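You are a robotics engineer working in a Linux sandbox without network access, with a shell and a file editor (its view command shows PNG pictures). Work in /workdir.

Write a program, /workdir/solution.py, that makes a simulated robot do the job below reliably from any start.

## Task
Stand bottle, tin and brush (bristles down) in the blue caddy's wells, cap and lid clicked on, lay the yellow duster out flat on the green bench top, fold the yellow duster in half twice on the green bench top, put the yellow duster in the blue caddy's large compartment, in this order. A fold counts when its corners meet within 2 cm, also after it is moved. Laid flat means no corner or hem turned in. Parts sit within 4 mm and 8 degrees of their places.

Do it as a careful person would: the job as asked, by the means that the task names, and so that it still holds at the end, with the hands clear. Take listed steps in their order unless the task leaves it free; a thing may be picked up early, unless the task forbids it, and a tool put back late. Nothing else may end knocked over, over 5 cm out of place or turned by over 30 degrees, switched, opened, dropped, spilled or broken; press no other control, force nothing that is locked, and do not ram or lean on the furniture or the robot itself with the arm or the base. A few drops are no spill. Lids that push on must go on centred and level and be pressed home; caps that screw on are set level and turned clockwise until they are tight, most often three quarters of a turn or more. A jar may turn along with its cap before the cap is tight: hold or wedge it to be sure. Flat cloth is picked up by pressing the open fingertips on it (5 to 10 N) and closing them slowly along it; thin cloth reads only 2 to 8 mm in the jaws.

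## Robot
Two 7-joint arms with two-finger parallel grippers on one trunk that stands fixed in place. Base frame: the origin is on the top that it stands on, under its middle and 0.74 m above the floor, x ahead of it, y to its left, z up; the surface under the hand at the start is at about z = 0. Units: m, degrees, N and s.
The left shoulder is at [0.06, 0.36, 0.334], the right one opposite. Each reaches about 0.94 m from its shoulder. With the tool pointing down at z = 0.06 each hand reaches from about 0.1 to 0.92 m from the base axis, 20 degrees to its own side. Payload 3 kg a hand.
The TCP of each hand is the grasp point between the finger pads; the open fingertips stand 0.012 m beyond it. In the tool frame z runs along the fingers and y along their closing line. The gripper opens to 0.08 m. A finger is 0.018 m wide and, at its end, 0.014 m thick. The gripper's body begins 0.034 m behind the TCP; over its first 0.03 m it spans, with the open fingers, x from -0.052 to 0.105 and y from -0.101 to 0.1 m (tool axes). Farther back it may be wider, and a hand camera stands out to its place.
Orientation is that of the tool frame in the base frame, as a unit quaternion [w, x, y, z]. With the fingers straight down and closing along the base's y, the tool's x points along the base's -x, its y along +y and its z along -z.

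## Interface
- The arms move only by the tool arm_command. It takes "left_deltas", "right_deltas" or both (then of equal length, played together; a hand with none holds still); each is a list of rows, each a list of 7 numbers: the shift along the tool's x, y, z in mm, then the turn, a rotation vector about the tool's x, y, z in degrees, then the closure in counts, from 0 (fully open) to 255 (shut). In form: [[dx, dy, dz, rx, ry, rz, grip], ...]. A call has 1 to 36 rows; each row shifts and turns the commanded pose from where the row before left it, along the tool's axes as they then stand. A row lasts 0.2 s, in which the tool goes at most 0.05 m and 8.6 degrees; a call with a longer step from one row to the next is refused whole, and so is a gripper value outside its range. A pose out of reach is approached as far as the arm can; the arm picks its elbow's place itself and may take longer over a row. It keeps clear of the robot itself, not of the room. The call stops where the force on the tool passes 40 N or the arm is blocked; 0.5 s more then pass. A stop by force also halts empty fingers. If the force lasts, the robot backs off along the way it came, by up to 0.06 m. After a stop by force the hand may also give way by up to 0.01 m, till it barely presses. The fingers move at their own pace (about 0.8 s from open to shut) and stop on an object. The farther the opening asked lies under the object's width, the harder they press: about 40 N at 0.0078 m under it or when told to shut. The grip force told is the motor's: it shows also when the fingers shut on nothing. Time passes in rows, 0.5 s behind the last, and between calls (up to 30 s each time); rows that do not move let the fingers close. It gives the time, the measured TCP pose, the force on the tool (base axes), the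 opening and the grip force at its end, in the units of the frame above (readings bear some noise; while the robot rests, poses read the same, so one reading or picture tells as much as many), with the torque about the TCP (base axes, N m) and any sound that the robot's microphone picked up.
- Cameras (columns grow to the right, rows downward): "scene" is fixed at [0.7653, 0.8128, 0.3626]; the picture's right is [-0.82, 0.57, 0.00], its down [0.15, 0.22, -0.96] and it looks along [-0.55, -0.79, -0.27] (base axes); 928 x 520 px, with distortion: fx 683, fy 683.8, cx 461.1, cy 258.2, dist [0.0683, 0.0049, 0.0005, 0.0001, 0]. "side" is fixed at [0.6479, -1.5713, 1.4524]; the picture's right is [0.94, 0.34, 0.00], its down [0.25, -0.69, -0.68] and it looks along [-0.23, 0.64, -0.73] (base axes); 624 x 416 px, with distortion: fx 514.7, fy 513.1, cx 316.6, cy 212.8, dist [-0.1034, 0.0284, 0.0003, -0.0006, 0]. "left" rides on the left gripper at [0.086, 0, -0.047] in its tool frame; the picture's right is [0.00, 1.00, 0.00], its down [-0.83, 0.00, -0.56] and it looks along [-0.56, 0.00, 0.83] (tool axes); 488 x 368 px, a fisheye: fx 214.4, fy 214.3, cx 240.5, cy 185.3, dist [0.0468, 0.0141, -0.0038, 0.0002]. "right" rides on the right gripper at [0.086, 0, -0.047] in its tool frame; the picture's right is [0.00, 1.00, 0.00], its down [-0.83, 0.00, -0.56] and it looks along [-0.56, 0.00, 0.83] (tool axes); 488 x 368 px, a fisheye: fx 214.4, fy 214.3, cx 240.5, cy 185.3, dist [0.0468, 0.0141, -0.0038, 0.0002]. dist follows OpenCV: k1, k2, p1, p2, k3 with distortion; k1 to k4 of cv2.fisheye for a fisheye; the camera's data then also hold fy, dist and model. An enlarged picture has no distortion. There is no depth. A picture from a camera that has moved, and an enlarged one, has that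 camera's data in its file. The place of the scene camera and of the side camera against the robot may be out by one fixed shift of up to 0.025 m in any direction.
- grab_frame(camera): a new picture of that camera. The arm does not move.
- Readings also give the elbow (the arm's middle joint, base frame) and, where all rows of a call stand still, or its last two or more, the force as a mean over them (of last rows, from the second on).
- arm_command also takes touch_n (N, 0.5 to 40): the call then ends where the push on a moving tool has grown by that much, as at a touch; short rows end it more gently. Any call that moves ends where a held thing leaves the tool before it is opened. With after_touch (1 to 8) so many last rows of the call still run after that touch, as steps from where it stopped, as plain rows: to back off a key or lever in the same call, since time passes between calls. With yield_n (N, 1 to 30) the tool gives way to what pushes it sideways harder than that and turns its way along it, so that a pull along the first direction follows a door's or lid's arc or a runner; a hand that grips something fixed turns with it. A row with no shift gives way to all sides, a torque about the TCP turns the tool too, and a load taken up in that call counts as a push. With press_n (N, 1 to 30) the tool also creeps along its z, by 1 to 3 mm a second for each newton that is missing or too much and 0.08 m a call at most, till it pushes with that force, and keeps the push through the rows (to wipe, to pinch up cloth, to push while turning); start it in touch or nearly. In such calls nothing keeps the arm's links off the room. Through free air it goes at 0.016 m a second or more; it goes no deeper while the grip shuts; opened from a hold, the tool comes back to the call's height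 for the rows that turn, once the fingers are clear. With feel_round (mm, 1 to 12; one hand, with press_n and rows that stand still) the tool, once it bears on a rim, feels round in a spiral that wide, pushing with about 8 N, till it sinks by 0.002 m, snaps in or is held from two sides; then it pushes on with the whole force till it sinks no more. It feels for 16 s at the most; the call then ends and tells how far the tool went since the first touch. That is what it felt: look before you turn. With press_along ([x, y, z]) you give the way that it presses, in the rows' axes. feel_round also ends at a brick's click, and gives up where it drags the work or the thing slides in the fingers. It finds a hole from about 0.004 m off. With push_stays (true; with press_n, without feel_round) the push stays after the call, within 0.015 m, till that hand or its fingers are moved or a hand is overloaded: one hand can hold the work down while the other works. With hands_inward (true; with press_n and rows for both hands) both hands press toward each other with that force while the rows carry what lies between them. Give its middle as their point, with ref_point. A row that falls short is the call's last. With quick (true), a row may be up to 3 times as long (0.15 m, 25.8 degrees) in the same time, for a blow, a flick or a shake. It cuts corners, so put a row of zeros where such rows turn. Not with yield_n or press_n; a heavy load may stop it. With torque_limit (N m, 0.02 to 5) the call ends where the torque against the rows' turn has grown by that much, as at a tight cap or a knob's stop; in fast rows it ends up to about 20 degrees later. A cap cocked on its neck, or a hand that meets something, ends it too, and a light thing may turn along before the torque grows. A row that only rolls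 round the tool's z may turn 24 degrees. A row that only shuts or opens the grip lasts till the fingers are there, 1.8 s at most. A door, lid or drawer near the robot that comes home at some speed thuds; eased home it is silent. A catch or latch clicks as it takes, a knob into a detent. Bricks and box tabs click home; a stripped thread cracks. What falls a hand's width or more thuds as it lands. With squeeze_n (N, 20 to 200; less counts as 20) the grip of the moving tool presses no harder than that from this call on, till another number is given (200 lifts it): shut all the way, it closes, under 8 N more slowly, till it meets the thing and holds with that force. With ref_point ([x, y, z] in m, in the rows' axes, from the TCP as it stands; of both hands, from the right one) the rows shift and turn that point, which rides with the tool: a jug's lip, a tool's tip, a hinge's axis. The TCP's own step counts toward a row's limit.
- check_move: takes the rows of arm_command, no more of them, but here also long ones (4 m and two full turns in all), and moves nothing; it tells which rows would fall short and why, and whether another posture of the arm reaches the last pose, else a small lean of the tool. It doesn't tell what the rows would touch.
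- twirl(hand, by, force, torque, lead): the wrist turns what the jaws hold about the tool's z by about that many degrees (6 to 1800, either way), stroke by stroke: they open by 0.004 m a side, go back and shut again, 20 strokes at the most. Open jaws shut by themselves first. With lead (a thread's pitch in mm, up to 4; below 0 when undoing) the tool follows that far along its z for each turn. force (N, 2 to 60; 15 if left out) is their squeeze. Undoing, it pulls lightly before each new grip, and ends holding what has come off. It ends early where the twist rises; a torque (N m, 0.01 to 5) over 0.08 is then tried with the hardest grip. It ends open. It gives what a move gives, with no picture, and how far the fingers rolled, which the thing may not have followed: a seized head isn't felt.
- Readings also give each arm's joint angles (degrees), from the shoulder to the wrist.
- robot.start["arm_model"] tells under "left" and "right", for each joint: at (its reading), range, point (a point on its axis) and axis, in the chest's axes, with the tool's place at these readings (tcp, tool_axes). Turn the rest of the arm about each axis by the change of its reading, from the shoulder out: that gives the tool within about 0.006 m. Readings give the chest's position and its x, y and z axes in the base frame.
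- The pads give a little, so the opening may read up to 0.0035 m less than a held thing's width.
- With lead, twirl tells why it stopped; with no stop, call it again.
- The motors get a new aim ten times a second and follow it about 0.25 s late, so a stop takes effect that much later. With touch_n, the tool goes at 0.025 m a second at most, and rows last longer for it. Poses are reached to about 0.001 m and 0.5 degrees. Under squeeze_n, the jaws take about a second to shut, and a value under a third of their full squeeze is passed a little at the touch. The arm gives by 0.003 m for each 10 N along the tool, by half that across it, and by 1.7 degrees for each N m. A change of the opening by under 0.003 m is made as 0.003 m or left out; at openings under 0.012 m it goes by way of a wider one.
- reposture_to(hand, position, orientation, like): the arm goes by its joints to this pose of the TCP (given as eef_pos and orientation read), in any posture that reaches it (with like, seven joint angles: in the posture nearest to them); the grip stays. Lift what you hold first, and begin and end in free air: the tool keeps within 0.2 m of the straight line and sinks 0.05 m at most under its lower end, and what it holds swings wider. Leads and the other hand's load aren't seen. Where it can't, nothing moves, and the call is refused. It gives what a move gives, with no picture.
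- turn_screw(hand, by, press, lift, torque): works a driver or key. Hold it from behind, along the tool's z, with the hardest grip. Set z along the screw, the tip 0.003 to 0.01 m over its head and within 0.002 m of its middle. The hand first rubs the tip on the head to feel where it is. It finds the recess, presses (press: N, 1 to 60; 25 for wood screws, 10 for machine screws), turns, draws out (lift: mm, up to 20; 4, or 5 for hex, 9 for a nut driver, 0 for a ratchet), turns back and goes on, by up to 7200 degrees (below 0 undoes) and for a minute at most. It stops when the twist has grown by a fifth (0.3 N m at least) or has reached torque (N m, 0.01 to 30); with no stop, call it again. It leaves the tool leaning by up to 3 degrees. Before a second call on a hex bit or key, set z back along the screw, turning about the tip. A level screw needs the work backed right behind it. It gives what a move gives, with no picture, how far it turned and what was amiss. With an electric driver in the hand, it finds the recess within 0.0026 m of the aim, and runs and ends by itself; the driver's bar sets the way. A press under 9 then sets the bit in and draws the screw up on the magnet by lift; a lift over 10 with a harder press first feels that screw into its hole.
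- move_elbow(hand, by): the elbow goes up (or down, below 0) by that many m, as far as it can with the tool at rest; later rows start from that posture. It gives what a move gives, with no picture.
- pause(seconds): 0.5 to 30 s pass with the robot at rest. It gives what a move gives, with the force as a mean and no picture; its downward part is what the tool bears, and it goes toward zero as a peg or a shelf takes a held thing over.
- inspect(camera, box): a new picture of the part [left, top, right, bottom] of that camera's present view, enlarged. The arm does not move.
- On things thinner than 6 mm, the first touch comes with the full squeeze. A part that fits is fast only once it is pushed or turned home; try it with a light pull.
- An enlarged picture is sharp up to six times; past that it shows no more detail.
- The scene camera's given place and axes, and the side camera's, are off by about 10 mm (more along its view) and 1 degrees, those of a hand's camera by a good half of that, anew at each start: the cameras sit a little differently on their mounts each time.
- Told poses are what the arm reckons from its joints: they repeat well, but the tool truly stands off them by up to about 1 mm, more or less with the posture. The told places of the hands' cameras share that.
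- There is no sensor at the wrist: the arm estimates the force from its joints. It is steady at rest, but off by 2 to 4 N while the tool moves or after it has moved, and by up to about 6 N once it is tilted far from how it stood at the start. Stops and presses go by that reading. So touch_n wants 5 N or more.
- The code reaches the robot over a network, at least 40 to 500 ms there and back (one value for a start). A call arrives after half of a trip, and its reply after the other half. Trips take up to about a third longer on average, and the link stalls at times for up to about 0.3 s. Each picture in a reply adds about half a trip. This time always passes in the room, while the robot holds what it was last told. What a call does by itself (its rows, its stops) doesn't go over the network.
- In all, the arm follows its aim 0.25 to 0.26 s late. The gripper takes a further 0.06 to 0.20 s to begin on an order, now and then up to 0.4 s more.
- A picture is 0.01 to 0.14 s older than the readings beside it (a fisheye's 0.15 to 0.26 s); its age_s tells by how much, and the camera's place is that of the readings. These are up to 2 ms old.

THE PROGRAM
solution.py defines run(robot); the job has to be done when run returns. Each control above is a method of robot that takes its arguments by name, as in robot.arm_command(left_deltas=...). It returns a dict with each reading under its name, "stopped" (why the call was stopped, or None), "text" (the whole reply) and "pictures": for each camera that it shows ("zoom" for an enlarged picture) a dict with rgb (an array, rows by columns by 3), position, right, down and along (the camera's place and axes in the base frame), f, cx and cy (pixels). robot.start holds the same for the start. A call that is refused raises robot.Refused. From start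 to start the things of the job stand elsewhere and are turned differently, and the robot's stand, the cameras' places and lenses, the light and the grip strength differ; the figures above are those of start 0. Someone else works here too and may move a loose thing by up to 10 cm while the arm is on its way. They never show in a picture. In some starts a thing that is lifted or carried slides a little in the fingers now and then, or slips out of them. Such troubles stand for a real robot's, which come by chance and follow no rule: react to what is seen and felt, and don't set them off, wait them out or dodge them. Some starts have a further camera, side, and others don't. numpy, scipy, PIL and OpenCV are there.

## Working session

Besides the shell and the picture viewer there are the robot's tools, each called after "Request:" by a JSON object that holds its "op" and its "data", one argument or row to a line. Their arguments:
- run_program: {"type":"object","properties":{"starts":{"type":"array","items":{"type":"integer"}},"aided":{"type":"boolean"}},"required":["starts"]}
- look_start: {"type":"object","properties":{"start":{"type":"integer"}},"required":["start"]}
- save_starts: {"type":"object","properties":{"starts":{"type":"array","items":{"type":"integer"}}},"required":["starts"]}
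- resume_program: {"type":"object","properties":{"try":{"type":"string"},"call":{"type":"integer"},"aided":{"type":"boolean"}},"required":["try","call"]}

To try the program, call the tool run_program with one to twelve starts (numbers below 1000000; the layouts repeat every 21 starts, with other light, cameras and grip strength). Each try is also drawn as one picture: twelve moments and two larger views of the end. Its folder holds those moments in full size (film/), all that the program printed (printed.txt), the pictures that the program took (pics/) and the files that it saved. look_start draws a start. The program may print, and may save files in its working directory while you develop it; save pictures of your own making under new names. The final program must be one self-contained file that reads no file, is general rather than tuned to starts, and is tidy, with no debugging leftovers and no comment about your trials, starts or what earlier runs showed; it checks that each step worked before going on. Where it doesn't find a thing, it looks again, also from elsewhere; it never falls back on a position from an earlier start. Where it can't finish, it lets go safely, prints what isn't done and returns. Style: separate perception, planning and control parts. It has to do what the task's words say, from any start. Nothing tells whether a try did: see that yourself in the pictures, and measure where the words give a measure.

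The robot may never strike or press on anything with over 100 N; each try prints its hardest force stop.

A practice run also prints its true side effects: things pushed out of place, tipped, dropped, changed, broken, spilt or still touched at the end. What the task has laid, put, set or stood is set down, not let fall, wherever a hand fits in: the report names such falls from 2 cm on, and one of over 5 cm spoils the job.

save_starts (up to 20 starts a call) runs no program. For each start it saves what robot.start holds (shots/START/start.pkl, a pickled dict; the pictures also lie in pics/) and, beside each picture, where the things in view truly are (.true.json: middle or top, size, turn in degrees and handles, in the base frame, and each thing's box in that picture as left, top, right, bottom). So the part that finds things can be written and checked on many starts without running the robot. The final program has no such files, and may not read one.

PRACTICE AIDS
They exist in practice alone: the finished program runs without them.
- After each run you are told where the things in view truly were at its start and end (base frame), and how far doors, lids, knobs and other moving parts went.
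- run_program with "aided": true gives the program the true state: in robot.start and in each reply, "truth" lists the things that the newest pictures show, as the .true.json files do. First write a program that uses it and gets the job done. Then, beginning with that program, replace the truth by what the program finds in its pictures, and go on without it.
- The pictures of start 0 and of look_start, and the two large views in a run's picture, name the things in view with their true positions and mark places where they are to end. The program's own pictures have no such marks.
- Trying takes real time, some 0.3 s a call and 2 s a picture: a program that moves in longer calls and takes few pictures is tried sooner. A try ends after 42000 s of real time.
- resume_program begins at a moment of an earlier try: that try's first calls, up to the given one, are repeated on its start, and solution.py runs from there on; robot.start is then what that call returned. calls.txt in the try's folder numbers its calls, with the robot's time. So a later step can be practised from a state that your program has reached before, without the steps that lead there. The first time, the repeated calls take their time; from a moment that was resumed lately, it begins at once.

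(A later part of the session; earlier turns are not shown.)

```bash
cd /workdir; cat src/d_control.py; sed -n 1,110p src/e_job.py
```

```text
# ======================================================================================
# Control
# ======================================================================================

ROW_TIME = 0.2
GATHERED = 0.015                                     # the jaws' opening once they have gathered cloth
Pace = namedtuple('Pace', 'speed spin quick')        # m/s, degrees/s, whether rows are quick ones
FAST, BRISK = Pace(0.40, 90, True), Pace(0.23, 41, False)
STEADY, GENTLE, SLOW = Pace(0.14, 41, False), Pace(0.10, 30, False), Pace(0.025, 10, False)


class Arms:
    """Moves the hands through lists of poses and keeps the newest readings."""

    def __init__(self, robot):
        self.robot = robot
        self.state = robot.start
        self.model = robot.start['arm_model']
        self.chest = np.array(robot.start['chest position'])
        self.aim = {hand: Pose(0, 0, 0, 45, gap=self.gap(hand)) for hand in HANDS}
        self.sounds = ''

    def gap(self, hand):
        return self.state[hand + '_finger_gap']

    def force(self, hand):
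        return TO_BENCH @ self.state[hand + '_contact_force']

    def shoulder(self, hand):
        return TO_BENCH @ (self.chest + self.model[hand]['point'][0])

    def pose(self, hand):
        w, x, y, z = self.state[hand + '_orientation']
        axes = TO_BENCH @ Rotation.from_quat([x, y, z, w]).as_matrix() @ FINGERS_DOWN
        yaw, roll, pitch = Rotation.from_matrix(axes).as_euler('ZXY', degrees=True)
        aim = self.aim[hand]
        return Pose(*TO_BENCH @ self.state[hand + '_eef_pos'], wrap(yaw, aim.yaw), pitch, -roll, aim.gap)

    def steps(self, paths, pace):
        """For each hand, its pose now and after each row on the way through its path.  The hands keep abreast."""
        paths = {hand: np.array([self.pose(hand), *(path if isinstance(path, list) else [path])])
                 for hand, path in paths.items()}
        spans = np.array([np.diff(path, axis=0) for path in paths.values()])
        times = np.maximum(length(spans[..., :3]) / pace.speed, np.abs(spans[..., 3:6]).sum(axis=-1) / pace.spin)
        counts = np.maximum(np.ceil(times.max(axis=0) / ROW_TIME - 1e-6), 1).astype(int)
        return {hand: [Pose(*path[0])] + [Pose(*values[:6], end[6]) for start, end, count in zip(path, path[1:], counts)
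                                          for values in np.linspace(start, end, count + 1)[1:]]
                for hand, path in paths.items()}

    @staticmethod
    def rows(steps, first=0):
        """One call's worth of rows, from a step on."""
        def row(a, b):
            spin = Rotation.from_matrix(a.axes.T @ b.axes).as_rotvec(degrees=True)
            return np.round([*1000 * (b.point - a.point) @ a.axes, *spin, 255 * np.clip(1 - b.gap / 0.08, 0, 1)], 4).tolist()

        return {hand + '_deltas': list(map(row, poses[first:], poses[first + 1:first + 37])) for hand, poses in steps.items()}

    def note(self, reply):
        self.state = reply
        self.sounds += str(reply.get('heard', ''))

    def move(self, paths, pace=BRISK, rest=0, **options):
        """Leads hands through poses and lets them rest for so many rows; False if they are stopped."""
        steps = {hand: poses + poses[-1:] * rest for hand, poses in self.steps(paths, pace).items()}
        self.aim.update({hand: poses[-1] for hand, poses in steps.items()})
        for first in range(0, max(map(len, steps.values())) - 1, 36):
            self.note(self.robot.arm_command(**self.rows(steps, first), **options, **({'quick': True} if pace.quick else {})))
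            if self.state['stopped'] or any('out of reach' in key for key in self.state):
                return False
        return True

    def carry(self, paths, pace, rest=0):
        """Leads hands that hold cloth through poses.  Cloth that settles in the jaws is reported as lost,
        so they go on where they still bear on it.  False if it is gone or they are stopped."""
        steps = {hand: poses[1:] for hand, poses in self.steps(paths, pace).items()}
        while not self.move({hand: [pose.but(gap=self.aim[hand].gap) for pose in steps[hand]] for hand in steps}, pace, rest):
            if 'left the tool' not in str(self.state['stopped']) or not self.keep_hold(steps):
                return False
            done = max(np.argmin([length(pose.point - self.pose(hand).point) for pose in steps[hand]]) for hand in steps) + 1
            steps = {hand: poses[done:] for hand, poses in steps.items()}
            if not all(steps.values()):
                break
        return self.keep_hold(steps)

    def keep_hold(self, hands):
        """Tightens light grips that have gone slack.  False if a hand has nothing left in it."""
        for gap in (FOUR_LAYERS, 0.0):
            slack = {hand: self.pose(hand).but(gap=gap) for hand in hands if not self.bear([hand]) and self.aim[hand].gap > gap}
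            if slack:
                self.move(slack)
        return self.bear(hands)

    def can_move(self, paths):
        return 'fall short' not in self.robot.check_move(**self.rows(self.steps(paths, Pace(0.5, 100, True))))['text']

    def bear(self, hands):
        """Whether the jaws of all these hands are held apart by something."""
        return all(self.gap(hand) > 0.0009 and self.state[hand + '_grasp_force']
                   > (1.5 if self.gap(hand) > self.aim[hand].gap + 0.0009 else 8) for hand in hands)

    def press(self, hand, force, rows, **options):
        """Presses straight down, however the hand leans."""
        pose = self.pose(hand)
        return self.move({hand: pose}, rest=rows - 1, press_n=force, press_along=(-UP @ pose.axes).tolist(), **options)

    def gather(self, hands, force, sweep=(0.0, 0.0)):
        """Presses the open fingertips on cloth and closes them along it; with `sweep`, one finger stays
        where it is while the other closes that way.  False if they are stopped before they are nearly shut."""
        poses = {hand: self.pose(hand).but(gap=self.gap(hand)) for hand in hands}
        count = int(max(pose.gap for pose in poses.values()) / 0.006) + 1
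        paths = {hand: [pose] * 2 + [
            pose.but(gap=gap).shifted(*(pose.gap - gap) / 2 * np.array(sweep)).shifted(0.0003 * (i % 2))
            for i, gap in enumerate(np.linspace(pose.gap, GATHERED, count))] for hand, pose in poses.items()}
        return self.move(paths, press_n=force) or max(map(self.gap, hands)) < GATHERED + 0.005

    def clamp(self, hands, sweep=(0.0, 0.0), holds=(0.0,)):
        """Shuts the jaws on gathered cloth, to the first of the openings `holds` that bears on it,
        since a harder grip squeezes inner layers out.  False if a hand got nothing."""
        loose = hands
        for before, gap in zip((GATHERED, *holds), holds):
            poses = {hand: self.pose(hand).but(gap=gap).shifted(*(before - gap) / 3 * np.array(sweep), 0.001) for hand in loose}
            if not self.move(poses) and not self.bear(loose):
                self.move({hand: self.pose(hand).shifted(dz=0.001) for hand in loose})
            loose = [hand for hand in hands if not self.bear([hand])]
            if not loose:
                return all(self.gap(hand) < GATHERED + 0.001 for hand in hands)
        return False

    def swing(self, hand, pose, joints):
        """Goes to a pose by the joints, into the posture nearest to the given one."""
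        x, y, z, w = Rotation.from_matrix(TO_BENCH.T @ pose.axes).as_quat()
        try:
            self.note(self.robot.reposture_to(hand=hand, position=(pose.point @ TO_BENCH).tolist(),
                                              orientation=[w, x, y, z], like=[float(q) for q in joints]))
        except self.robot.Refused:
            return False
        self.aim[hand] = pose.but(gap=self.aim[hand].gap)
        return not self.state['stopped']

    def swing_out(self, hand, pose, elbow=30):
        """Goes to a pose with the elbow swung outward, away from the post between the arms."""
        side = 1 if hand == 'right' else -1
        toward = bearing(pose.point - self.shoulder(hand))
        wrist = side * (toward - pose.yaw) + 0.4 * elbow
        return self.swing(hand, pose, [side * (toward - 45) - elbow, 20, elbow, 130, -0.7 * elbow, 40, wrist])


class Eye:
    """The right hand's camera."""

    def __init__(self, robot, arms):
        self.robot, self.arms = robot, arms
        self.mount, self.cast = np.zeros(6), np.zeros(2)
        self.lens = Picture(robot.start['pictures']['right'], self.mount)
        pose = arms.pose('right')
        self.offset, self.attitude = (self.lens.origin - pose.point) @ pose.axes, pose.axes.T @ self.lens.axes

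    def over(self, u, v, z, yaw, pitch=20.0):
        """The hand's pose that puts the camera at a point."""
        return Pose(*(np.array([u, v, z]) - Pose(0, 0, 0, yaw, pitch).axes @ self.offset), yaw, pitch)

    def look(self):
        return Picture(self.robot.grab_frame(camera='right')['pictures']['right'], self.mount, self.cast)

    def zoom(self, point, radius):
        """An enlarged picture of a ball about a point."""
        pose = self.arms.pose('right')
        self.lens.told_origin, self.lens.told_axes = pose.point + pose.axes @ self.offset, pose.axes @ self.attitude
        self.lens.remount(self.mount)
        size = np.array(self.lens.rgb.shape[1::-1])
        half = np.clip(np.arctan(radius / length(point - self.lens.origin)) * self.lens.focal[0], 30, 150)
        middle = np.clip(self.lens.project(np.array(point)), half, size - half)
        box = [int(x) for x in (*(middle - half), *(middle + half))]
        return Picture(self.robot.inspect(camera='right', box=box)['pictures']['zoom'], self.mount, self.cast)


# ======================================================================================
# The job
# ======================================================================================

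class Stuck(Exception):
    """A step that can't be finished."""


class Station:
    """The robot at its bench: finds things and keeps track of them."""
    PARKED = Pose(-0.125, 0.75, 0.293, 0, 5), (45, -40, -70, 135, -45, 70, -45)
    LOOKOUTS = ((0.40, 0.20, 0.42, 100), (0.12, 0.20, 0.36, 150), (0.62, 0.10, 0.42, 60), (0.50, -0.10, 0.42, 20))
    OUTLOOK = (0.17, 0.07), (0.66, 0.28)        # the camera can circle any point between these

    def __init__(self, robot):
        self.arms = Arms(robot)
        self.eye = Eye(robot, self.arms)
        self.scene = Scene({hand: self.arms.shoulder(hand) for hand in HANDS})

    @property
    def here(self):
        return self.arms.pose('right')

    def go(self, path, pace=BRISK, **options):
        return self.arms.move({'right': path}, pace, **options)

    def rise(self, z=0.16):
        return self.here.z > z - 0.01 or self.go(self.here.but(z=z), FAST)

    def travel(self, pose):
        """Takes the empty right hand to a pose in free air."""
        self.rise()
        path = [pose.but(z=max(pose.z, 0.16)), pose]
        return self.go(path, FAST, rest=1) or (self.arms.swing_out('right', path[0]) and self.go(pose, rest=1))

    def stage(self, point, anew=False):
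        """Puts the hand short of a point, in an easy posture and with the point in the camera's view."""
        yaw = self.scene.easy_yaw(point)
        u, v = point[:2] - (0.12 if point[0] < 0.15 else 0.0) * heading(yaw)
        self.rise()
        if anew or length(self.here.point[:2] - (u, v)) > 0.2:
            self.arms.swing_out('right', Pose(u, max(v, 0.2) if u < 0.15 else v, 0.17, yaw, -15), 35)

    def lookouts(self):
        for lookout in self.LOOKOUTS:
            if self.travel(self.eye.over(*lookout)):
                yield self.eye.look()

    def get_ready(self):
        """Clears the left arm away, finds the caddy and calibrates the hand's camera on it."""
        self.arms.swing('left', *self.PARKED)
        for overview in self.lookouts():
            self.eye.cast = overview.cast = bench_tint(overview)
            caddy = find_caddy(overview)
            if caddy is None:
                continue
            well, pictures = seat_of('tin', caddy).point + 0.016 * UP, [overview]
            for turn_by in (-90, 0, 90):
                self.travel(Pose(well[0], well[1], 0.16, self.scene.easy_yaw(well) + turn_by, -8))
                pictures += [self.eye.look(), self.eye.zoom(well, 0.11)]
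            self.eye.mount, self.scene.caddy, misfit = calibrate(pictures, caddy)
            if misfit < 0.0005:
                self.note_heap(overview)
                return
        raise Stuck('the caddy was not found')

    def note_heap(self, picture):
        outline = duster_outline(picture, 0.01)
        if outline is not None:
            middle = middle_of(outline)
            self.scene.duster = np.vstack([np.insert(middle + share * (outline - middle), 2, z, axis=1)
                                           for share, z in ((1.0, 0.03), (0.7, 0.07))])

    def update_caddy(self, picture):
        """Follows the caddy in a picture; False if it is no longer about where it was."""
        caddy = track_caddy(picture, self.scene.caddy)
        if caddy is None:
            rough = find_caddy(picture)
            caddy = track_caddy(picture, rough) if rough and abs(wrap(rough.yaw - self.scene.caddy.yaw)) < 45 else None
        if caddy is not None:
            for name, place in self.scene.parts.items():
                if in_caddy(place.point, self.scene.caddy):
                    point = caddy.carry((place.point - self.scene.caddy.point) @ self.scene.caddy.axes)
                    self.scene.parts[name] = Place(*point, place.yaw + caddy.yaw - self.scene.caddy.yaw, *place[4:])
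            self.scene.caddy = caddy
        return caddy is not None

    def see(self, names, point, radius=0.07):
        """Notes the places of those of the named parts that show about a point, and returns them."""
        seen = see_parts(self.eye.zoom(point, radius), names, self.scene.caddy)
        self.scene.parts.update(seen)
        return seen

    def watch(self, name, point):
        """Looks at a part till it keeps still; False if it doesn't show plainly."""
        for _ in range(4):
            before = self.scene.parts[name]
            if not self.see([name], point):
                return False
            if length(self.scene.parts[name].point - before.point) < 0.003:
                break
        return True

    def survey(self, names, picture):
        """Notes the places of the named parts, taking a close look at each patch of their colours in a picture."""
        seen = {}
        for colour in dict.fromkeys(PARTS[name].colour for name in names):
            for _, spot in patches(picture, colour):
                wanted = [name for name in names if name not in seen]
                if any(PARTS[name].colour == colour for name in wanted):
```

```bash
cd /workdir; cat my/t10.py; cat dev/x75.py dev/mkstation.py dev/clothhook.py dev/hook.py; cat dev/build.sh; sed -n 1,85p src/c_plan.py
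```

```text
import sys; sys.path.insert(0,'/workdir/dev')
from offline import *
exec(open('/workdir/src/c_plan.py').read())
run='/workdir/runs/112_start86'; calib(run)
calls=[int(l.split()[0]) for l in open(run+'/calls.txt') if 'inspect' in l]
ims=[]
for c in calls[3:]:
    q=pic(run,c)
    if q.mask('yellow').mean()<.08: continue
    o=duster_outline(q,.002)
    if o is None or not q.shows(q.project(np.insert(o,2,.002,axis=1))).all(): continue
    Q=fit_quad(o)
    print(c,middle_of(o).round(3),(1000*Q.sides).round().astype(int).tolist(),round(1000*Q.dent),is_flat(Q))
    im=q.top_view((.05,.65,0,.5),0,.0025)[::-1,:,::-1].astype(np.uint8).copy(); cv2.putText(im,str(c),(3,16),0,.6,(0,0,255),2); ims.append(im)
while len(ims)%6: ims.append(ims[0]*0)
cv2.imwrite('/workdir/my/m1.png',np.vstack([np.hstack(ims[i:i+6]) for i in range(0,len(ims),6)]))
def run(robot):
    "resume of an unhooked run: the station is rebuilt from that run's pictures"
    try:
        r,st=station_for(robot); G=globals()
        trace(G,'see_parts','fit_askew'); trace(Packer,'pack','approach','pick','seat','carry','put_by','is_seated','press_home',enter=True); trace(Station,'study',enter=True)
        cm=Arms.can_move
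        def cm2(s,paths):
            o=cm(s,paths)
            if not o: log('     path',np.round(np.array(paths['right'])[:,:5],2)[::3].tolist())
            return o
        Arms.can_move=cm2
        exec(open('/workdir/my/var.py').read(),globals(),locals())
    except Exception: log(traceback.format_exc()); print('crash')
# usage: mkstation.py RUN_DIR : rebuilds my/station{k}.pkl from an unhooked run's first pictures
exec(open('/workdir/dev/offline.py').read())
run=sys.argv[1]; k=run.split('start')[-1]
P=[Picture(data(picof(run,c)),np.zeros(6)) for c in piccalls(run)[:7]]; cast=P[0].cast=bench_tint(P[0]); M,c,e=calibrate(P,find_caddy(P[0]))
start=pickle.load(open(f'/workdir/shots/{k}/start.pkl','rb'))
pickle.dump((M,cast,tuple(c),start),open(f'/workdir/my/station{k}.pkl','wb')); print(M,c,e)
def scene_zoom(r,p,half):
    c=r.start['pictures']['scene']; d=np.array(p)@TO_BENCH-c['position']; x=c['cx']+c['f']*(d@c['right'])/(d@c['along']); y=c['cy']+c['f']*(d@c['down'])/(d@c['along'])
    k=half/length(d)*c['f']; H,W=c['rgb'].shape[:2]
    try: r.inspect(camera='scene',box=[int(max(0,x-k)),int(max(0,y-k*.7)),int(min(W,x+k)),int(min(H,y+k*.7))])
    except r.Refused: pass
def pairs(r):
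    t=r.truth.get(TN['duster'])
    if not t: return
    C=np.array(t['own_corners'])@TO_BENCH.T; d=lambda i,j,n:round(1000*length((C[i]-C[j])[:n]))
    log('   PAIRS',' '.join('%d%d:%d/%d'%(i,j,d(i,j,2),d(i,j,3)) for i in range(4) for j in range(i+1,4)),'open',t.get('lies_open'))
def cloth_hooks(r,side=True,corner=True):
    G=globals(); look=Folder.look
    def look2(s,*a,**k):
        q=look(s,*a,**k)
        if side: scene_zoom(r,[*middle_of(s.outline),.01],length(s.outline-middle_of(s.outline)).max()*1.1)
        if r.truth: rel(r)
        if q: log('   QUAD',q.corners.round(3).tolist(),'sides',(1000*q.sides).round(),'dent',round(1000*q.dent),'skew',round(1000*skew(q)))
        if corner and is_folded(q,2):
            c=q.corners[0]+(.015,.015); s.station.go(s.eye.over(*c,.20,s.arms.aim['right'].yaw),rest=2); p=s.eye.zoom(np.append(c,.01),.06)
            pickle.dump((p.__dict__,q.corners,truec(r) if r.truth else None,a[0] if a else 0),open('corner%d.pkl'%r.n,'wb'))
        return q
    Folder.look=look2
    lp=G['laying_paths']; mv=Arms.move; ups=[]; downs=[]
    def lp2(*a):
        o=lp(*a); ups.append(o[0]); downs.append(o[1]); return o
    G['laying_paths']=lp2
    def mv2(s,paths,*a,**k):
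        o=mv(s,paths,*a,**k)
        if side and ups and paths is ups[-1]:
            p=np.mean([x[-1].point for x in paths.values()],axis=0); scene_zoom(r,p*[1,1,.55],p[2]*.9+.03)
        if side and ups and paths is downs[-1]:
            p=np.mean([x[-1].point for x in paths.values()],axis=0); scene_zoom(r,(p+np.mean([x[0].point for x in paths.values()],axis=0))*[.5,.5,0]+[0,0,.02],.16)
        return o
    Arms.move=mv2
    trace(Folder,'spread','slide','fold_once','fold_again','stow','take','lift_end',enter=True); trace(G,'strip_end','cloth_lies_at','duster_is_gone','in_compartment','stagger')
def station_for(robot):
    "a station for a fresh or a resumed run"
    r=Spy(robot); f='/workdir/my/station%d.pkl'%r.k
    if 'arm_model' in robot.start and robot.start['t']<0.01:
        st=Station(r); st.get_ready(); pickle.dump((st.eye.mount,st.eye.cast,tuple(st.scene.caddy),{k:v for k,v in robot.start.items() if k!='truth'}),open(f,'wb'))
    else:
        mount,cast,caddy,r.start=pickle.load(open(f,'rb')); st=Station(r); st.eye.mount,st.eye.cast,st.scene.caddy=mount,cast,Place(*caddy)
        st.arms.state=robot.start if 'left_eef_pos' in robot.start else r.pause(seconds=.5)
        for h,y in(('left',-45),('right',135)): st.arms.aim[h]=Pose(0,0,0,y,gap=0 if st.arms.state[h+'_grasp_force']>5 else st.arms.gap(h))
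    return r,st
def truec(r): return np.array(r.truth[TN['duster']]['own_corners'])@TO_BENCH.T
def rel(r,tag=''):
    C=truec(r); d=C-C.mean(axis=0); D=length(C[:,None]-C[None])
    if D.max()<.1: log('   REL',tag,(1000*d).T.round().astype(int).tolist(),'at',C.mean(axis=0).round(3),'max3',round(1000*D.max()),'max2',round(1000*length(C[:,None,:2]-C[None,:,:2]).max()))
    else: log('   C',tag,(1000*C).round().astype(int).tolist(),'open',r.truth[TN['duster']].get('lies_open'),'top',r.truth[TN['duster']].get('top_z'))
def pinch_pics(r):
    fo,ga,cl=Folder.fold_once,Arms.gather,Arms.clamp; on=[]
    def shot():
        for c in HANDS: r.inspect(camera=c,box=[150,170,330,305])
    def fo2(s,q):
        on.append(1); o=fo(s,q); on.clear(); return o
    def ga2(s,*a):
        if on: shot()
        return ga(s,*a)
    def cl2(s,*a):
        o=cl(s,*a)
        if on: shot()
        return o
    Folder.fold_once,Arms.gather,Arms.clamp=fo2,ga2,cl2
# ---- development hook
import os, time, pickle, builtins, traceback
np.set_printoptions(precision=4,suppress=True,linewidth=220)
_log=None; _t0=time.time()
def log(*a):
    global _log
    if _log is None: _log=open('log.txt','w')
    _log.write(' '.join(str(x) for x in a)+'\n'); _log.flush()
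TN={'bottle':'spray bottle','cap':'teal cap','tin':'polish tin','lid':'red lid','brush':'grille brush','caddy':'blue caddy','duster':'yellow duster'}
class Spy:
    def __init__(s,r):
        s.r=r; s.Refused=r.Refused; s.start=r.start; s.n=0; s.truth={}; s.told={}; s.k=int(os.getcwd().split('start')[-1]); s.keep(r.start)
    def keep(s,o):
        for t in o.get('truth',[]): s.truth[t['name']]=t
        for n,tn in TN.items():
            t=s.truth.get(tn)
            if not t: continue
            if n=='duster': d='%s open %s %s'%(np.round(np.array(t['own_corners'])@TO_BENCH.T,3).tolist(),t.get('lies_open'),t.get('top_z'))
            else: d='%s yaw %s tilt %s'%(np.round(TO_BENCH@t['centre'],4),t['yaw'],t['tilt'])
            if s.told.get(n)!=d: log('      T',n,d); s.told[n]=d
    def at(s,n): return TO_BENCH@s.truth[TN[n]]['centre']
    def __getattr__(s,name):
        f=getattr(s.r,name)
        def call(**kw):
            try: o=f(**kw)
            except s.Refused as e: log('  REFUSED',name,str(e)[:200]); raise
            s.n+=1
            if name in('grab_frame','inspect'): log('  #%d %s'%(s.n,name))
            elif name=='check_move': log('  #%d check'%s.n,o['text'][:260].replace('\n',' ') if 'fall short' in o['text'] else 'ok')
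            else:
                for h in('left','right'):
                    if h+'_deltas' in kw or kw.get('hand')==h:
                        w,x,y,z=o[h+'_orientation']; e=Rotation.from_matrix(TO_BENCH@Rotation.from_quat([x,y,z,w]).as_matrix()@FINGERS_DOWN).as_euler('ZXY',degrees=True)[[0,2,1]]*[1,1,-1]
                        log('  #%d t%.1f w%d %s%s'%(s.n,o['t'],time.time()-_t0,'swing ' if 'hand' in kw else '',h[0]),np.round(TO_BENCH@o[h+'_eef_pos'],4),np.round(e,1),'F',np.round(TO_BENCH@o[h+'_contact_force'],0),'gap',o[h+'_finger_gap'],'gf',round(o[h+'_grasp_force']),'q',np.round(o[h+'_joint angles']).astype(int))
                if o.get('stopped'): log('     STOP',o['stopped'][:100])
                for k in o:
                    if not k.startswith(('left_','right_','chest')) and k not in('t','text','stopped','truth','pictures') and 'allow a turn' not in k and 'stop' not in k: log('     *',k[:50],':',str(o[k])[:110])
            s.keep(o)
            return o
        return call
def fmt(x):
    if isinstance(x,(float,np.floating)): return '%.4f'%x
    if isinstance(x,np.ndarray): return str(np.round(x,4)).replace('\n','') if x.size<=16 else '<%s>'%(x.shape,)
    if isinstance(x,(tuple,list)): return '('+', '.join(fmt(y) for y in x[:9])+')'
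    if isinstance(x,dict): return '{'+', '.join('%s:%s'%(k,fmt(v)) for k,v in x.items())+'}'
    if isinstance(x,(str,int,bool,np.bool_)) or x is None: return str(x)
    return '.'
def trace(owner,*names,enter=False):
    for n in names:
        f=owner[n] if isinstance(owner,dict) else getattr(owner,n)
        def g(*a,_f=f,_n=n,**k):
            if enter: log('>>',_n,fmt(a)[:200])
            r=_f(*a,**k); log('<<' if enter else '   =',_n,'' if enter else [x for x in a if isinstance(x,str)],fmt(r)[:420]); return r
        if isinstance(owner,dict): owner[n]=g
        else: setattr(owner,n,g)
#!/bin/bash
# usage: build.sh [extra files]  -> solution.py
cd /workdir; cat src/*.py "$@" > solution.py; python3 -m py_compile solution.py && wc -l solution.py
# ======================================================================================
# Planning
# ======================================================================================

def underside(x, y, z, step=0.006):
    """Points that fill a level rectangle."""
    xs, ys = (np.linspace(*span, int((span[1] - span[0]) / step) + 2) for span in (x, y))
    return np.array([(a, b, z) for a in xs for b in ys])


HAND_BODY = np.vstack([underside((-0.026, 0.026), (-0.101, 0.101), -0.036),
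                       underside((-0.033, 0.033), (-0.101, 0.101), -0.075, 0.02),
                       underside((-0.052, -0.026), (-0.02, 0.02), -0.034),
                       underside((-0.052, -0.05), (-0.02, 0.02), -0.07),
                       underside((0.072, 0.105), (-0.014, 0.014), -0.036),
                       underside((-0.05, 0.05), (-0.05, 0.05), -0.13, 0.025)])
FINGER = np.vstack([underside((-0.009, 0.009), (0.0, 0.014), 0.012), underside((-0.011, 0.011), (0.014, 0.026), -0.02)])


def hand_points(pose):
    finger = FINGER + [0, pose.gap / 2, 0]
    return pose.point + np.vstack([HAND_BODY, finger, finger * [1, -1, 1]]) @ pose.axes.T


class Relief:
    """A height map of the things on the bench, each grown sideways by a margin."""
    CELL = 0.002
    CORNER = np.array([BENCH[0] - 0.2, BENCH[2] - 0.2])

    def __init__(self, solids, margin):
        self.heights = np.zeros((600, 800), np.float32)
        levels = [(z, points[points[:, 2] > z - 0.002]) for points in solids for z in np.unique(points[:, 2].round(3))]
        for z, points in sorted(levels, key=lambda level: level[0]):
            outline = cv2.convexHull(self.cells(points).astype(np.int32))
            cv2.fillConvexPoly(self.heights, outline, float(z))
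            cv2.polylines(self.heights, [outline], True, float(z), int(2 * margin / self.CELL) + 1)

    def cells(self, points):
        return np.clip(np.round((points[:, :2] - self.CORNER) / self.CELL).astype(int), 0, (799, 599))

    def room(self, points):
        """By how much points could sink before one of them meets something."""
        column, row = self.cells(points).T
        return (points[:, 2] - self.heights[row, column]).min()


class Scene:
    """What was last seen on the bench."""

    def __init__(self, shoulders):
        self.shoulders, self.shoulder = shoulders, shoulders['right']
        self.columns = [(point[:2], 0.07) for point in shoulders.values()] + [(np.zeros(2), 0.05)]
        self.caddy, self.duster, self.parts = None, None, {}

    def relief(self, margin, without=None, hollow=False):
        solids = [place.carry(PARTS[name].hull) for name, place in self.parts.items() if name != without]
        solids += [self.caddy.carry(piece) for piece in (CADDY_PIECES if hollow else [corners(*CADDY_HALF, CADDY_RIM)])]
        solids += [] if self.duster is None else [self.duster]
        return Relief(solids, margin)

    def camera_is_clear(self, pose):
        """Whether the hand's camera keeps off the arms' bases and the post between them."""
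        camera = (pose.point + pose.axes @ (0.09, 0, -0.05))[:2]
        return all(length(camera - middle) > radius + 0.02 for middle, radius in self.columns)

    def crowding(self, point, hand):
        """By how much a hand is too near to the robot's own parts, or to the bench's edge."""
        gaps = [length(hand[::4, :2] - middle).min() - radius - 0.015 for middle, radius in self.columns]
        gaps += [length((point - self.shoulder)[:2]) - 0.31, 0.0 if on_bench(point, 0.05) else -0.05]
        return -sum(min(gap, 0.0) for gap in gaps)

    def overreach(self, pose):
        """By how much a pose puts the right wrist too far from its shoulder."""
        return max(length(pose.point - 0.207 * pose.axes[:, 2] - self.shoulder) - 0.76, 0.0)

    def easy_yaw(self, point):
        """The middle of the right hand's range of yaw at a point."""
        return wrap(bearing(point - self.shoulder), 60) + 45


Hold = namedtuple('Hold', 'shift axes')     # a held part's frame in the hand's
PLAY = 0.016                                # by how much the jaws open wider than a part
RIGHTING = 45                               # the most that the hand leans to stand a part up
```

```bash
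cd /workdir; grep -n "^def \|^class " src/b_see.py; sed -n '/^def duster_outline/,$p' src/b_see.py; sed -n '230,470p' runs/112_start86/calls.txt | cut -c1-150 | head -60
```

```text
5:class Picture:
72:def tint(rgb):
92:def bench_tint(picture):
98:def blobs(mask, smallest):
105:def solve(residuals, start, tolerance, rounds=3):
118:def caddy_edges():
143:def find_caddy(picture):
156:def match_caddy(picture, place, reach):
185:def calibrate(pictures, caddy):
204:def track_caddy(picture, caddy):
227:def patch_misfit(picture, outline, part):
258:def fit_part(picture, outline, name, posture):
276:def floor_under(picture, name, place, caddy):
289:def flipped(part, place):
294:def evenness(picture, name, place):
302:def right_way_round(picture, name, place):
319:def shows_top(pictures, name, place):
327:def explain_blob(picture, outline, name, caddy):
348:def patches(picture, colour, known=()):
365:def see_parts(picture, names, caddy):
380:def agreed_place(pictures, name, caddy):
386:def meeting_point(views):
395:def fit_askew(pictures, name, part, near, known):
440:def duster_outline(picture, z):
453:def middle_of(outline):
458:def find_tips(outline):
471:def fit_quad(outline):
483:def side_toward(quad, way):
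489:def crossing(outline, point, inward, width=0.01):
496:def stagger(picture, outline, quad):
510:def duster_is_gone(picture, outline):
518:def cloth_lies_at(picture, point, radius):
def duster_outline(picture, z):
    """The outline of the largest yellow blob on the bench, taken to lie at a height:
    anticlockwise, with a point to each millimetre."""
    for outline in blobs(picture.mask('yellow'), 150):
        points = picture.spot(outline, z)[::-1, :2]
        if on_bench(points.mean(axis=0)):
            points = (points + np.roll(points, 1, axis=0) + np.roll(points, -1, axis=0)) / 3
            points = points if cv2.contourArea(points.astype(np.float32), True) > 0 else points[::-1]
            way = np.cumsum(length(points - np.roll(points, 1, axis=0)))
            return np.column_stack([np.interp(np.arange(0, way[-1], 0.001), way, x, period=way[-1]) for x in points.T])
    return None


def middle_of(outline):
    moments = cv2.moments((1000 * outline).astype(np.float32))
    return np.array([moments['m10'], moments['m01']]) / moments['m00'] / 1000


def find_tips(outline):
    """The outline's sharp outward corners."""
    def ahead(steps):
        return np.roll(outline, -steps, axis=0)

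    legs = np.stack([unit(ahead(23) - ahead(6)), unit(ahead(-23) - ahead(-6))], axis=1)
    chords = unit(ahead(10) - outline), unit(ahead(-10) - outline)
    sharpness = np.where((left_of(chords[0]) * chords[1]).sum(axis=1) > 0, (chords[0] * chords[1]).sum(axis=1), -1)
    peaks = sharpness >= np.max([np.roll(sharpness, steps) for steps in range(-15, 16)], axis=0)
    angles = np.degrees(np.arccos(np.clip((legs[:, 0] * legs[:, 1]).sum(axis=1), -1, 1)))
    return [Tip(outline[i], legs[i], angles[i]) for i in np.flatnonzero(peaks & (sharpness > -0.65) & (angles < 112))]


def fit_quad(outline):
    """The outline's four outermost corners, anticlockwise from that toward -u and -v."""
    box = cv2.boxPoints(cv2.minAreaRect((1000 * outline).astype(np.float32)))
    along, across = unit(box[1] - box[0]), unit(box[2] - box[1])
    diagonals = np.array([-along - across, along - across, along + across, across - along])
    ends = outline[np.argmax(outline @ diagonals.T, axis=0)]
    ends = np.roll(ends, -np.argmin(ends.sum(axis=1)), axis=0)
    frame = (1000 * ends).astype(np.float32)
    dent = max(abs(cv2.pointPolygonTest(frame, tuple(1000 * point), True)) for point in outline[::3]) / 1000
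    return Quad(ends, length(np.roll(ends, -1, axis=0) - ends), dent)


def side_toward(quad, way):
    """The ends, anticlockwise, of the side that faces a bearing."""
    first = np.argmax(unit(np.roll(quad.corners, -1, axis=0) - quad.corners) @ left_of(heading(way)))
    return quad.corners[first], quad.corners[(first + 1) % 4]


def crossing(outline, point, inward, width=0.01):
    """Where a broad line through a point enters the outline, and where it leaves it."""
    aside = np.abs((outline - point) @ left_of(inward))
    depths = (outline - point)[aside < aside.min() + width] @ inward
    return point + depths.min() * inward, point + depths.max() * inward


def stagger(picture, outline, quad):
    """How far the top layer ends inside the twice folded duster's outline, near the loose corners.
    Its edge is the innermost place where shadow gives way to light."""
    closed, loose = side_toward(quad, 180)
    along, depths = unit(closed - loose), np.arange(0.002, 0.045, 0.0005)
    inward, found = -left_of(along), []
    for band in np.arange(0.010, 0.050, 0.001).reshape(5, -1):
        edges = np.array([crossing(outline, loose + way * along, inward, 0.001)[0] for way in band])
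        points = np.insert(edges[:, None] + depths[:, None] * inward, 2, 0.011, axis=2)
        light = np.log(picture.sample(picture.project(points))[..., :2].mean(axis=(0, 2)) + 6)
        found.append(depths[2:-2][light[4:] - light[:-4] > 0.055].max(initial=0.0))
    return np.median(found)


def duster_is_gone(picture, outline):
    """Whether bare bench now shows where the duster's border lay."""
    border = outline + 0.008 * left_of(unit(np.roll(outline, -5, axis=0) - np.roll(outline, 5, axis=0)))
    pixels = picture.project(np.column_stack([border, np.zeros(len(border))]))
    colours = picture.sample(pixels[picture.shows(pixels)][None]) if picture.shows(pixels).any() else None
    return colours is not None and picture.mask('green', colours).sum() > 0.4 * picture.mask('yellow', colours).sum()


def cloth_lies_at(picture, point, radius):
    """Whether the duster covers much of a spot on the bench."""
    spot = np.vstack([ring(share * radius, 0.002, 16) for share in (0.3, 0.7, 1.0)]) + np.append(point, 0)
    return picture.mask('yellow', picture.sample(picture.project(spot)[None])).mean() > 0.3


230 317.5 s arm_command
231 318.6 s arm_command
232 321.2 s reposture_to
233 323.2 s arm_command
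234 323.4 s grab_frame
235 323.7 s inspect
236 326.8 s reposture_to
237 329.6 s reposture_to
238 331.1 s arm_command
239 331.3 s grab_frame
240 332.7 s arm_command
241 339.2 s arm_command
242 340.6 s arm_command
243 344.4 s arm_command
244 348.9 s arm_command
245 350.8 s arm_command
246 352.0 s arm_command
247 353.8 s reposture_to
248 356.1 s arm_command
249 356.3 s grab_frame
250 356.6 s inspect
251 358.1 s arm_command
252 358.2 s grab_frame
253 358.5 s inspect
254 361.4 s reposture_to
255 363.9 s reposture_to
256 365.4 s arm_command
257 365.6 s grab_frame
258 367.0 s arm_command
259 370.9 s arm_command
260 372.4 s arm_command
261 376.1 s arm_command
262 380.4 s arm_command
263 382.3 s arm_command
264 383.4 s arm_command
265 385.8 s reposture_to
266 387.9 s arm_command
267 388.1 s grab_frame
268 388.4 s inspect
269 391.1 s reposture_to
270 393.6 s reposture_to
271 395.1 s arm_command
272 395.3 s grab_frame
273 396.8 s arm_command
274 406.6 s arm_command
275 408.0 s arm_command
276 411.3 s arm_command
277 415.6 s arm_command
278 417.5 s arm_command
279 418.6 s arm_command
280 421.8 s reposture_to
281 424.0 s arm_command
282 424.3 s grab_frame
283 426.1 s arm_command
284 426.3 s grab_frame
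285 426.6 s inspect
286 429.7 s reposture_to
287 432.5 s reposture_to
288 434.1 s arm_command
289 434.3 s grab_frame
```

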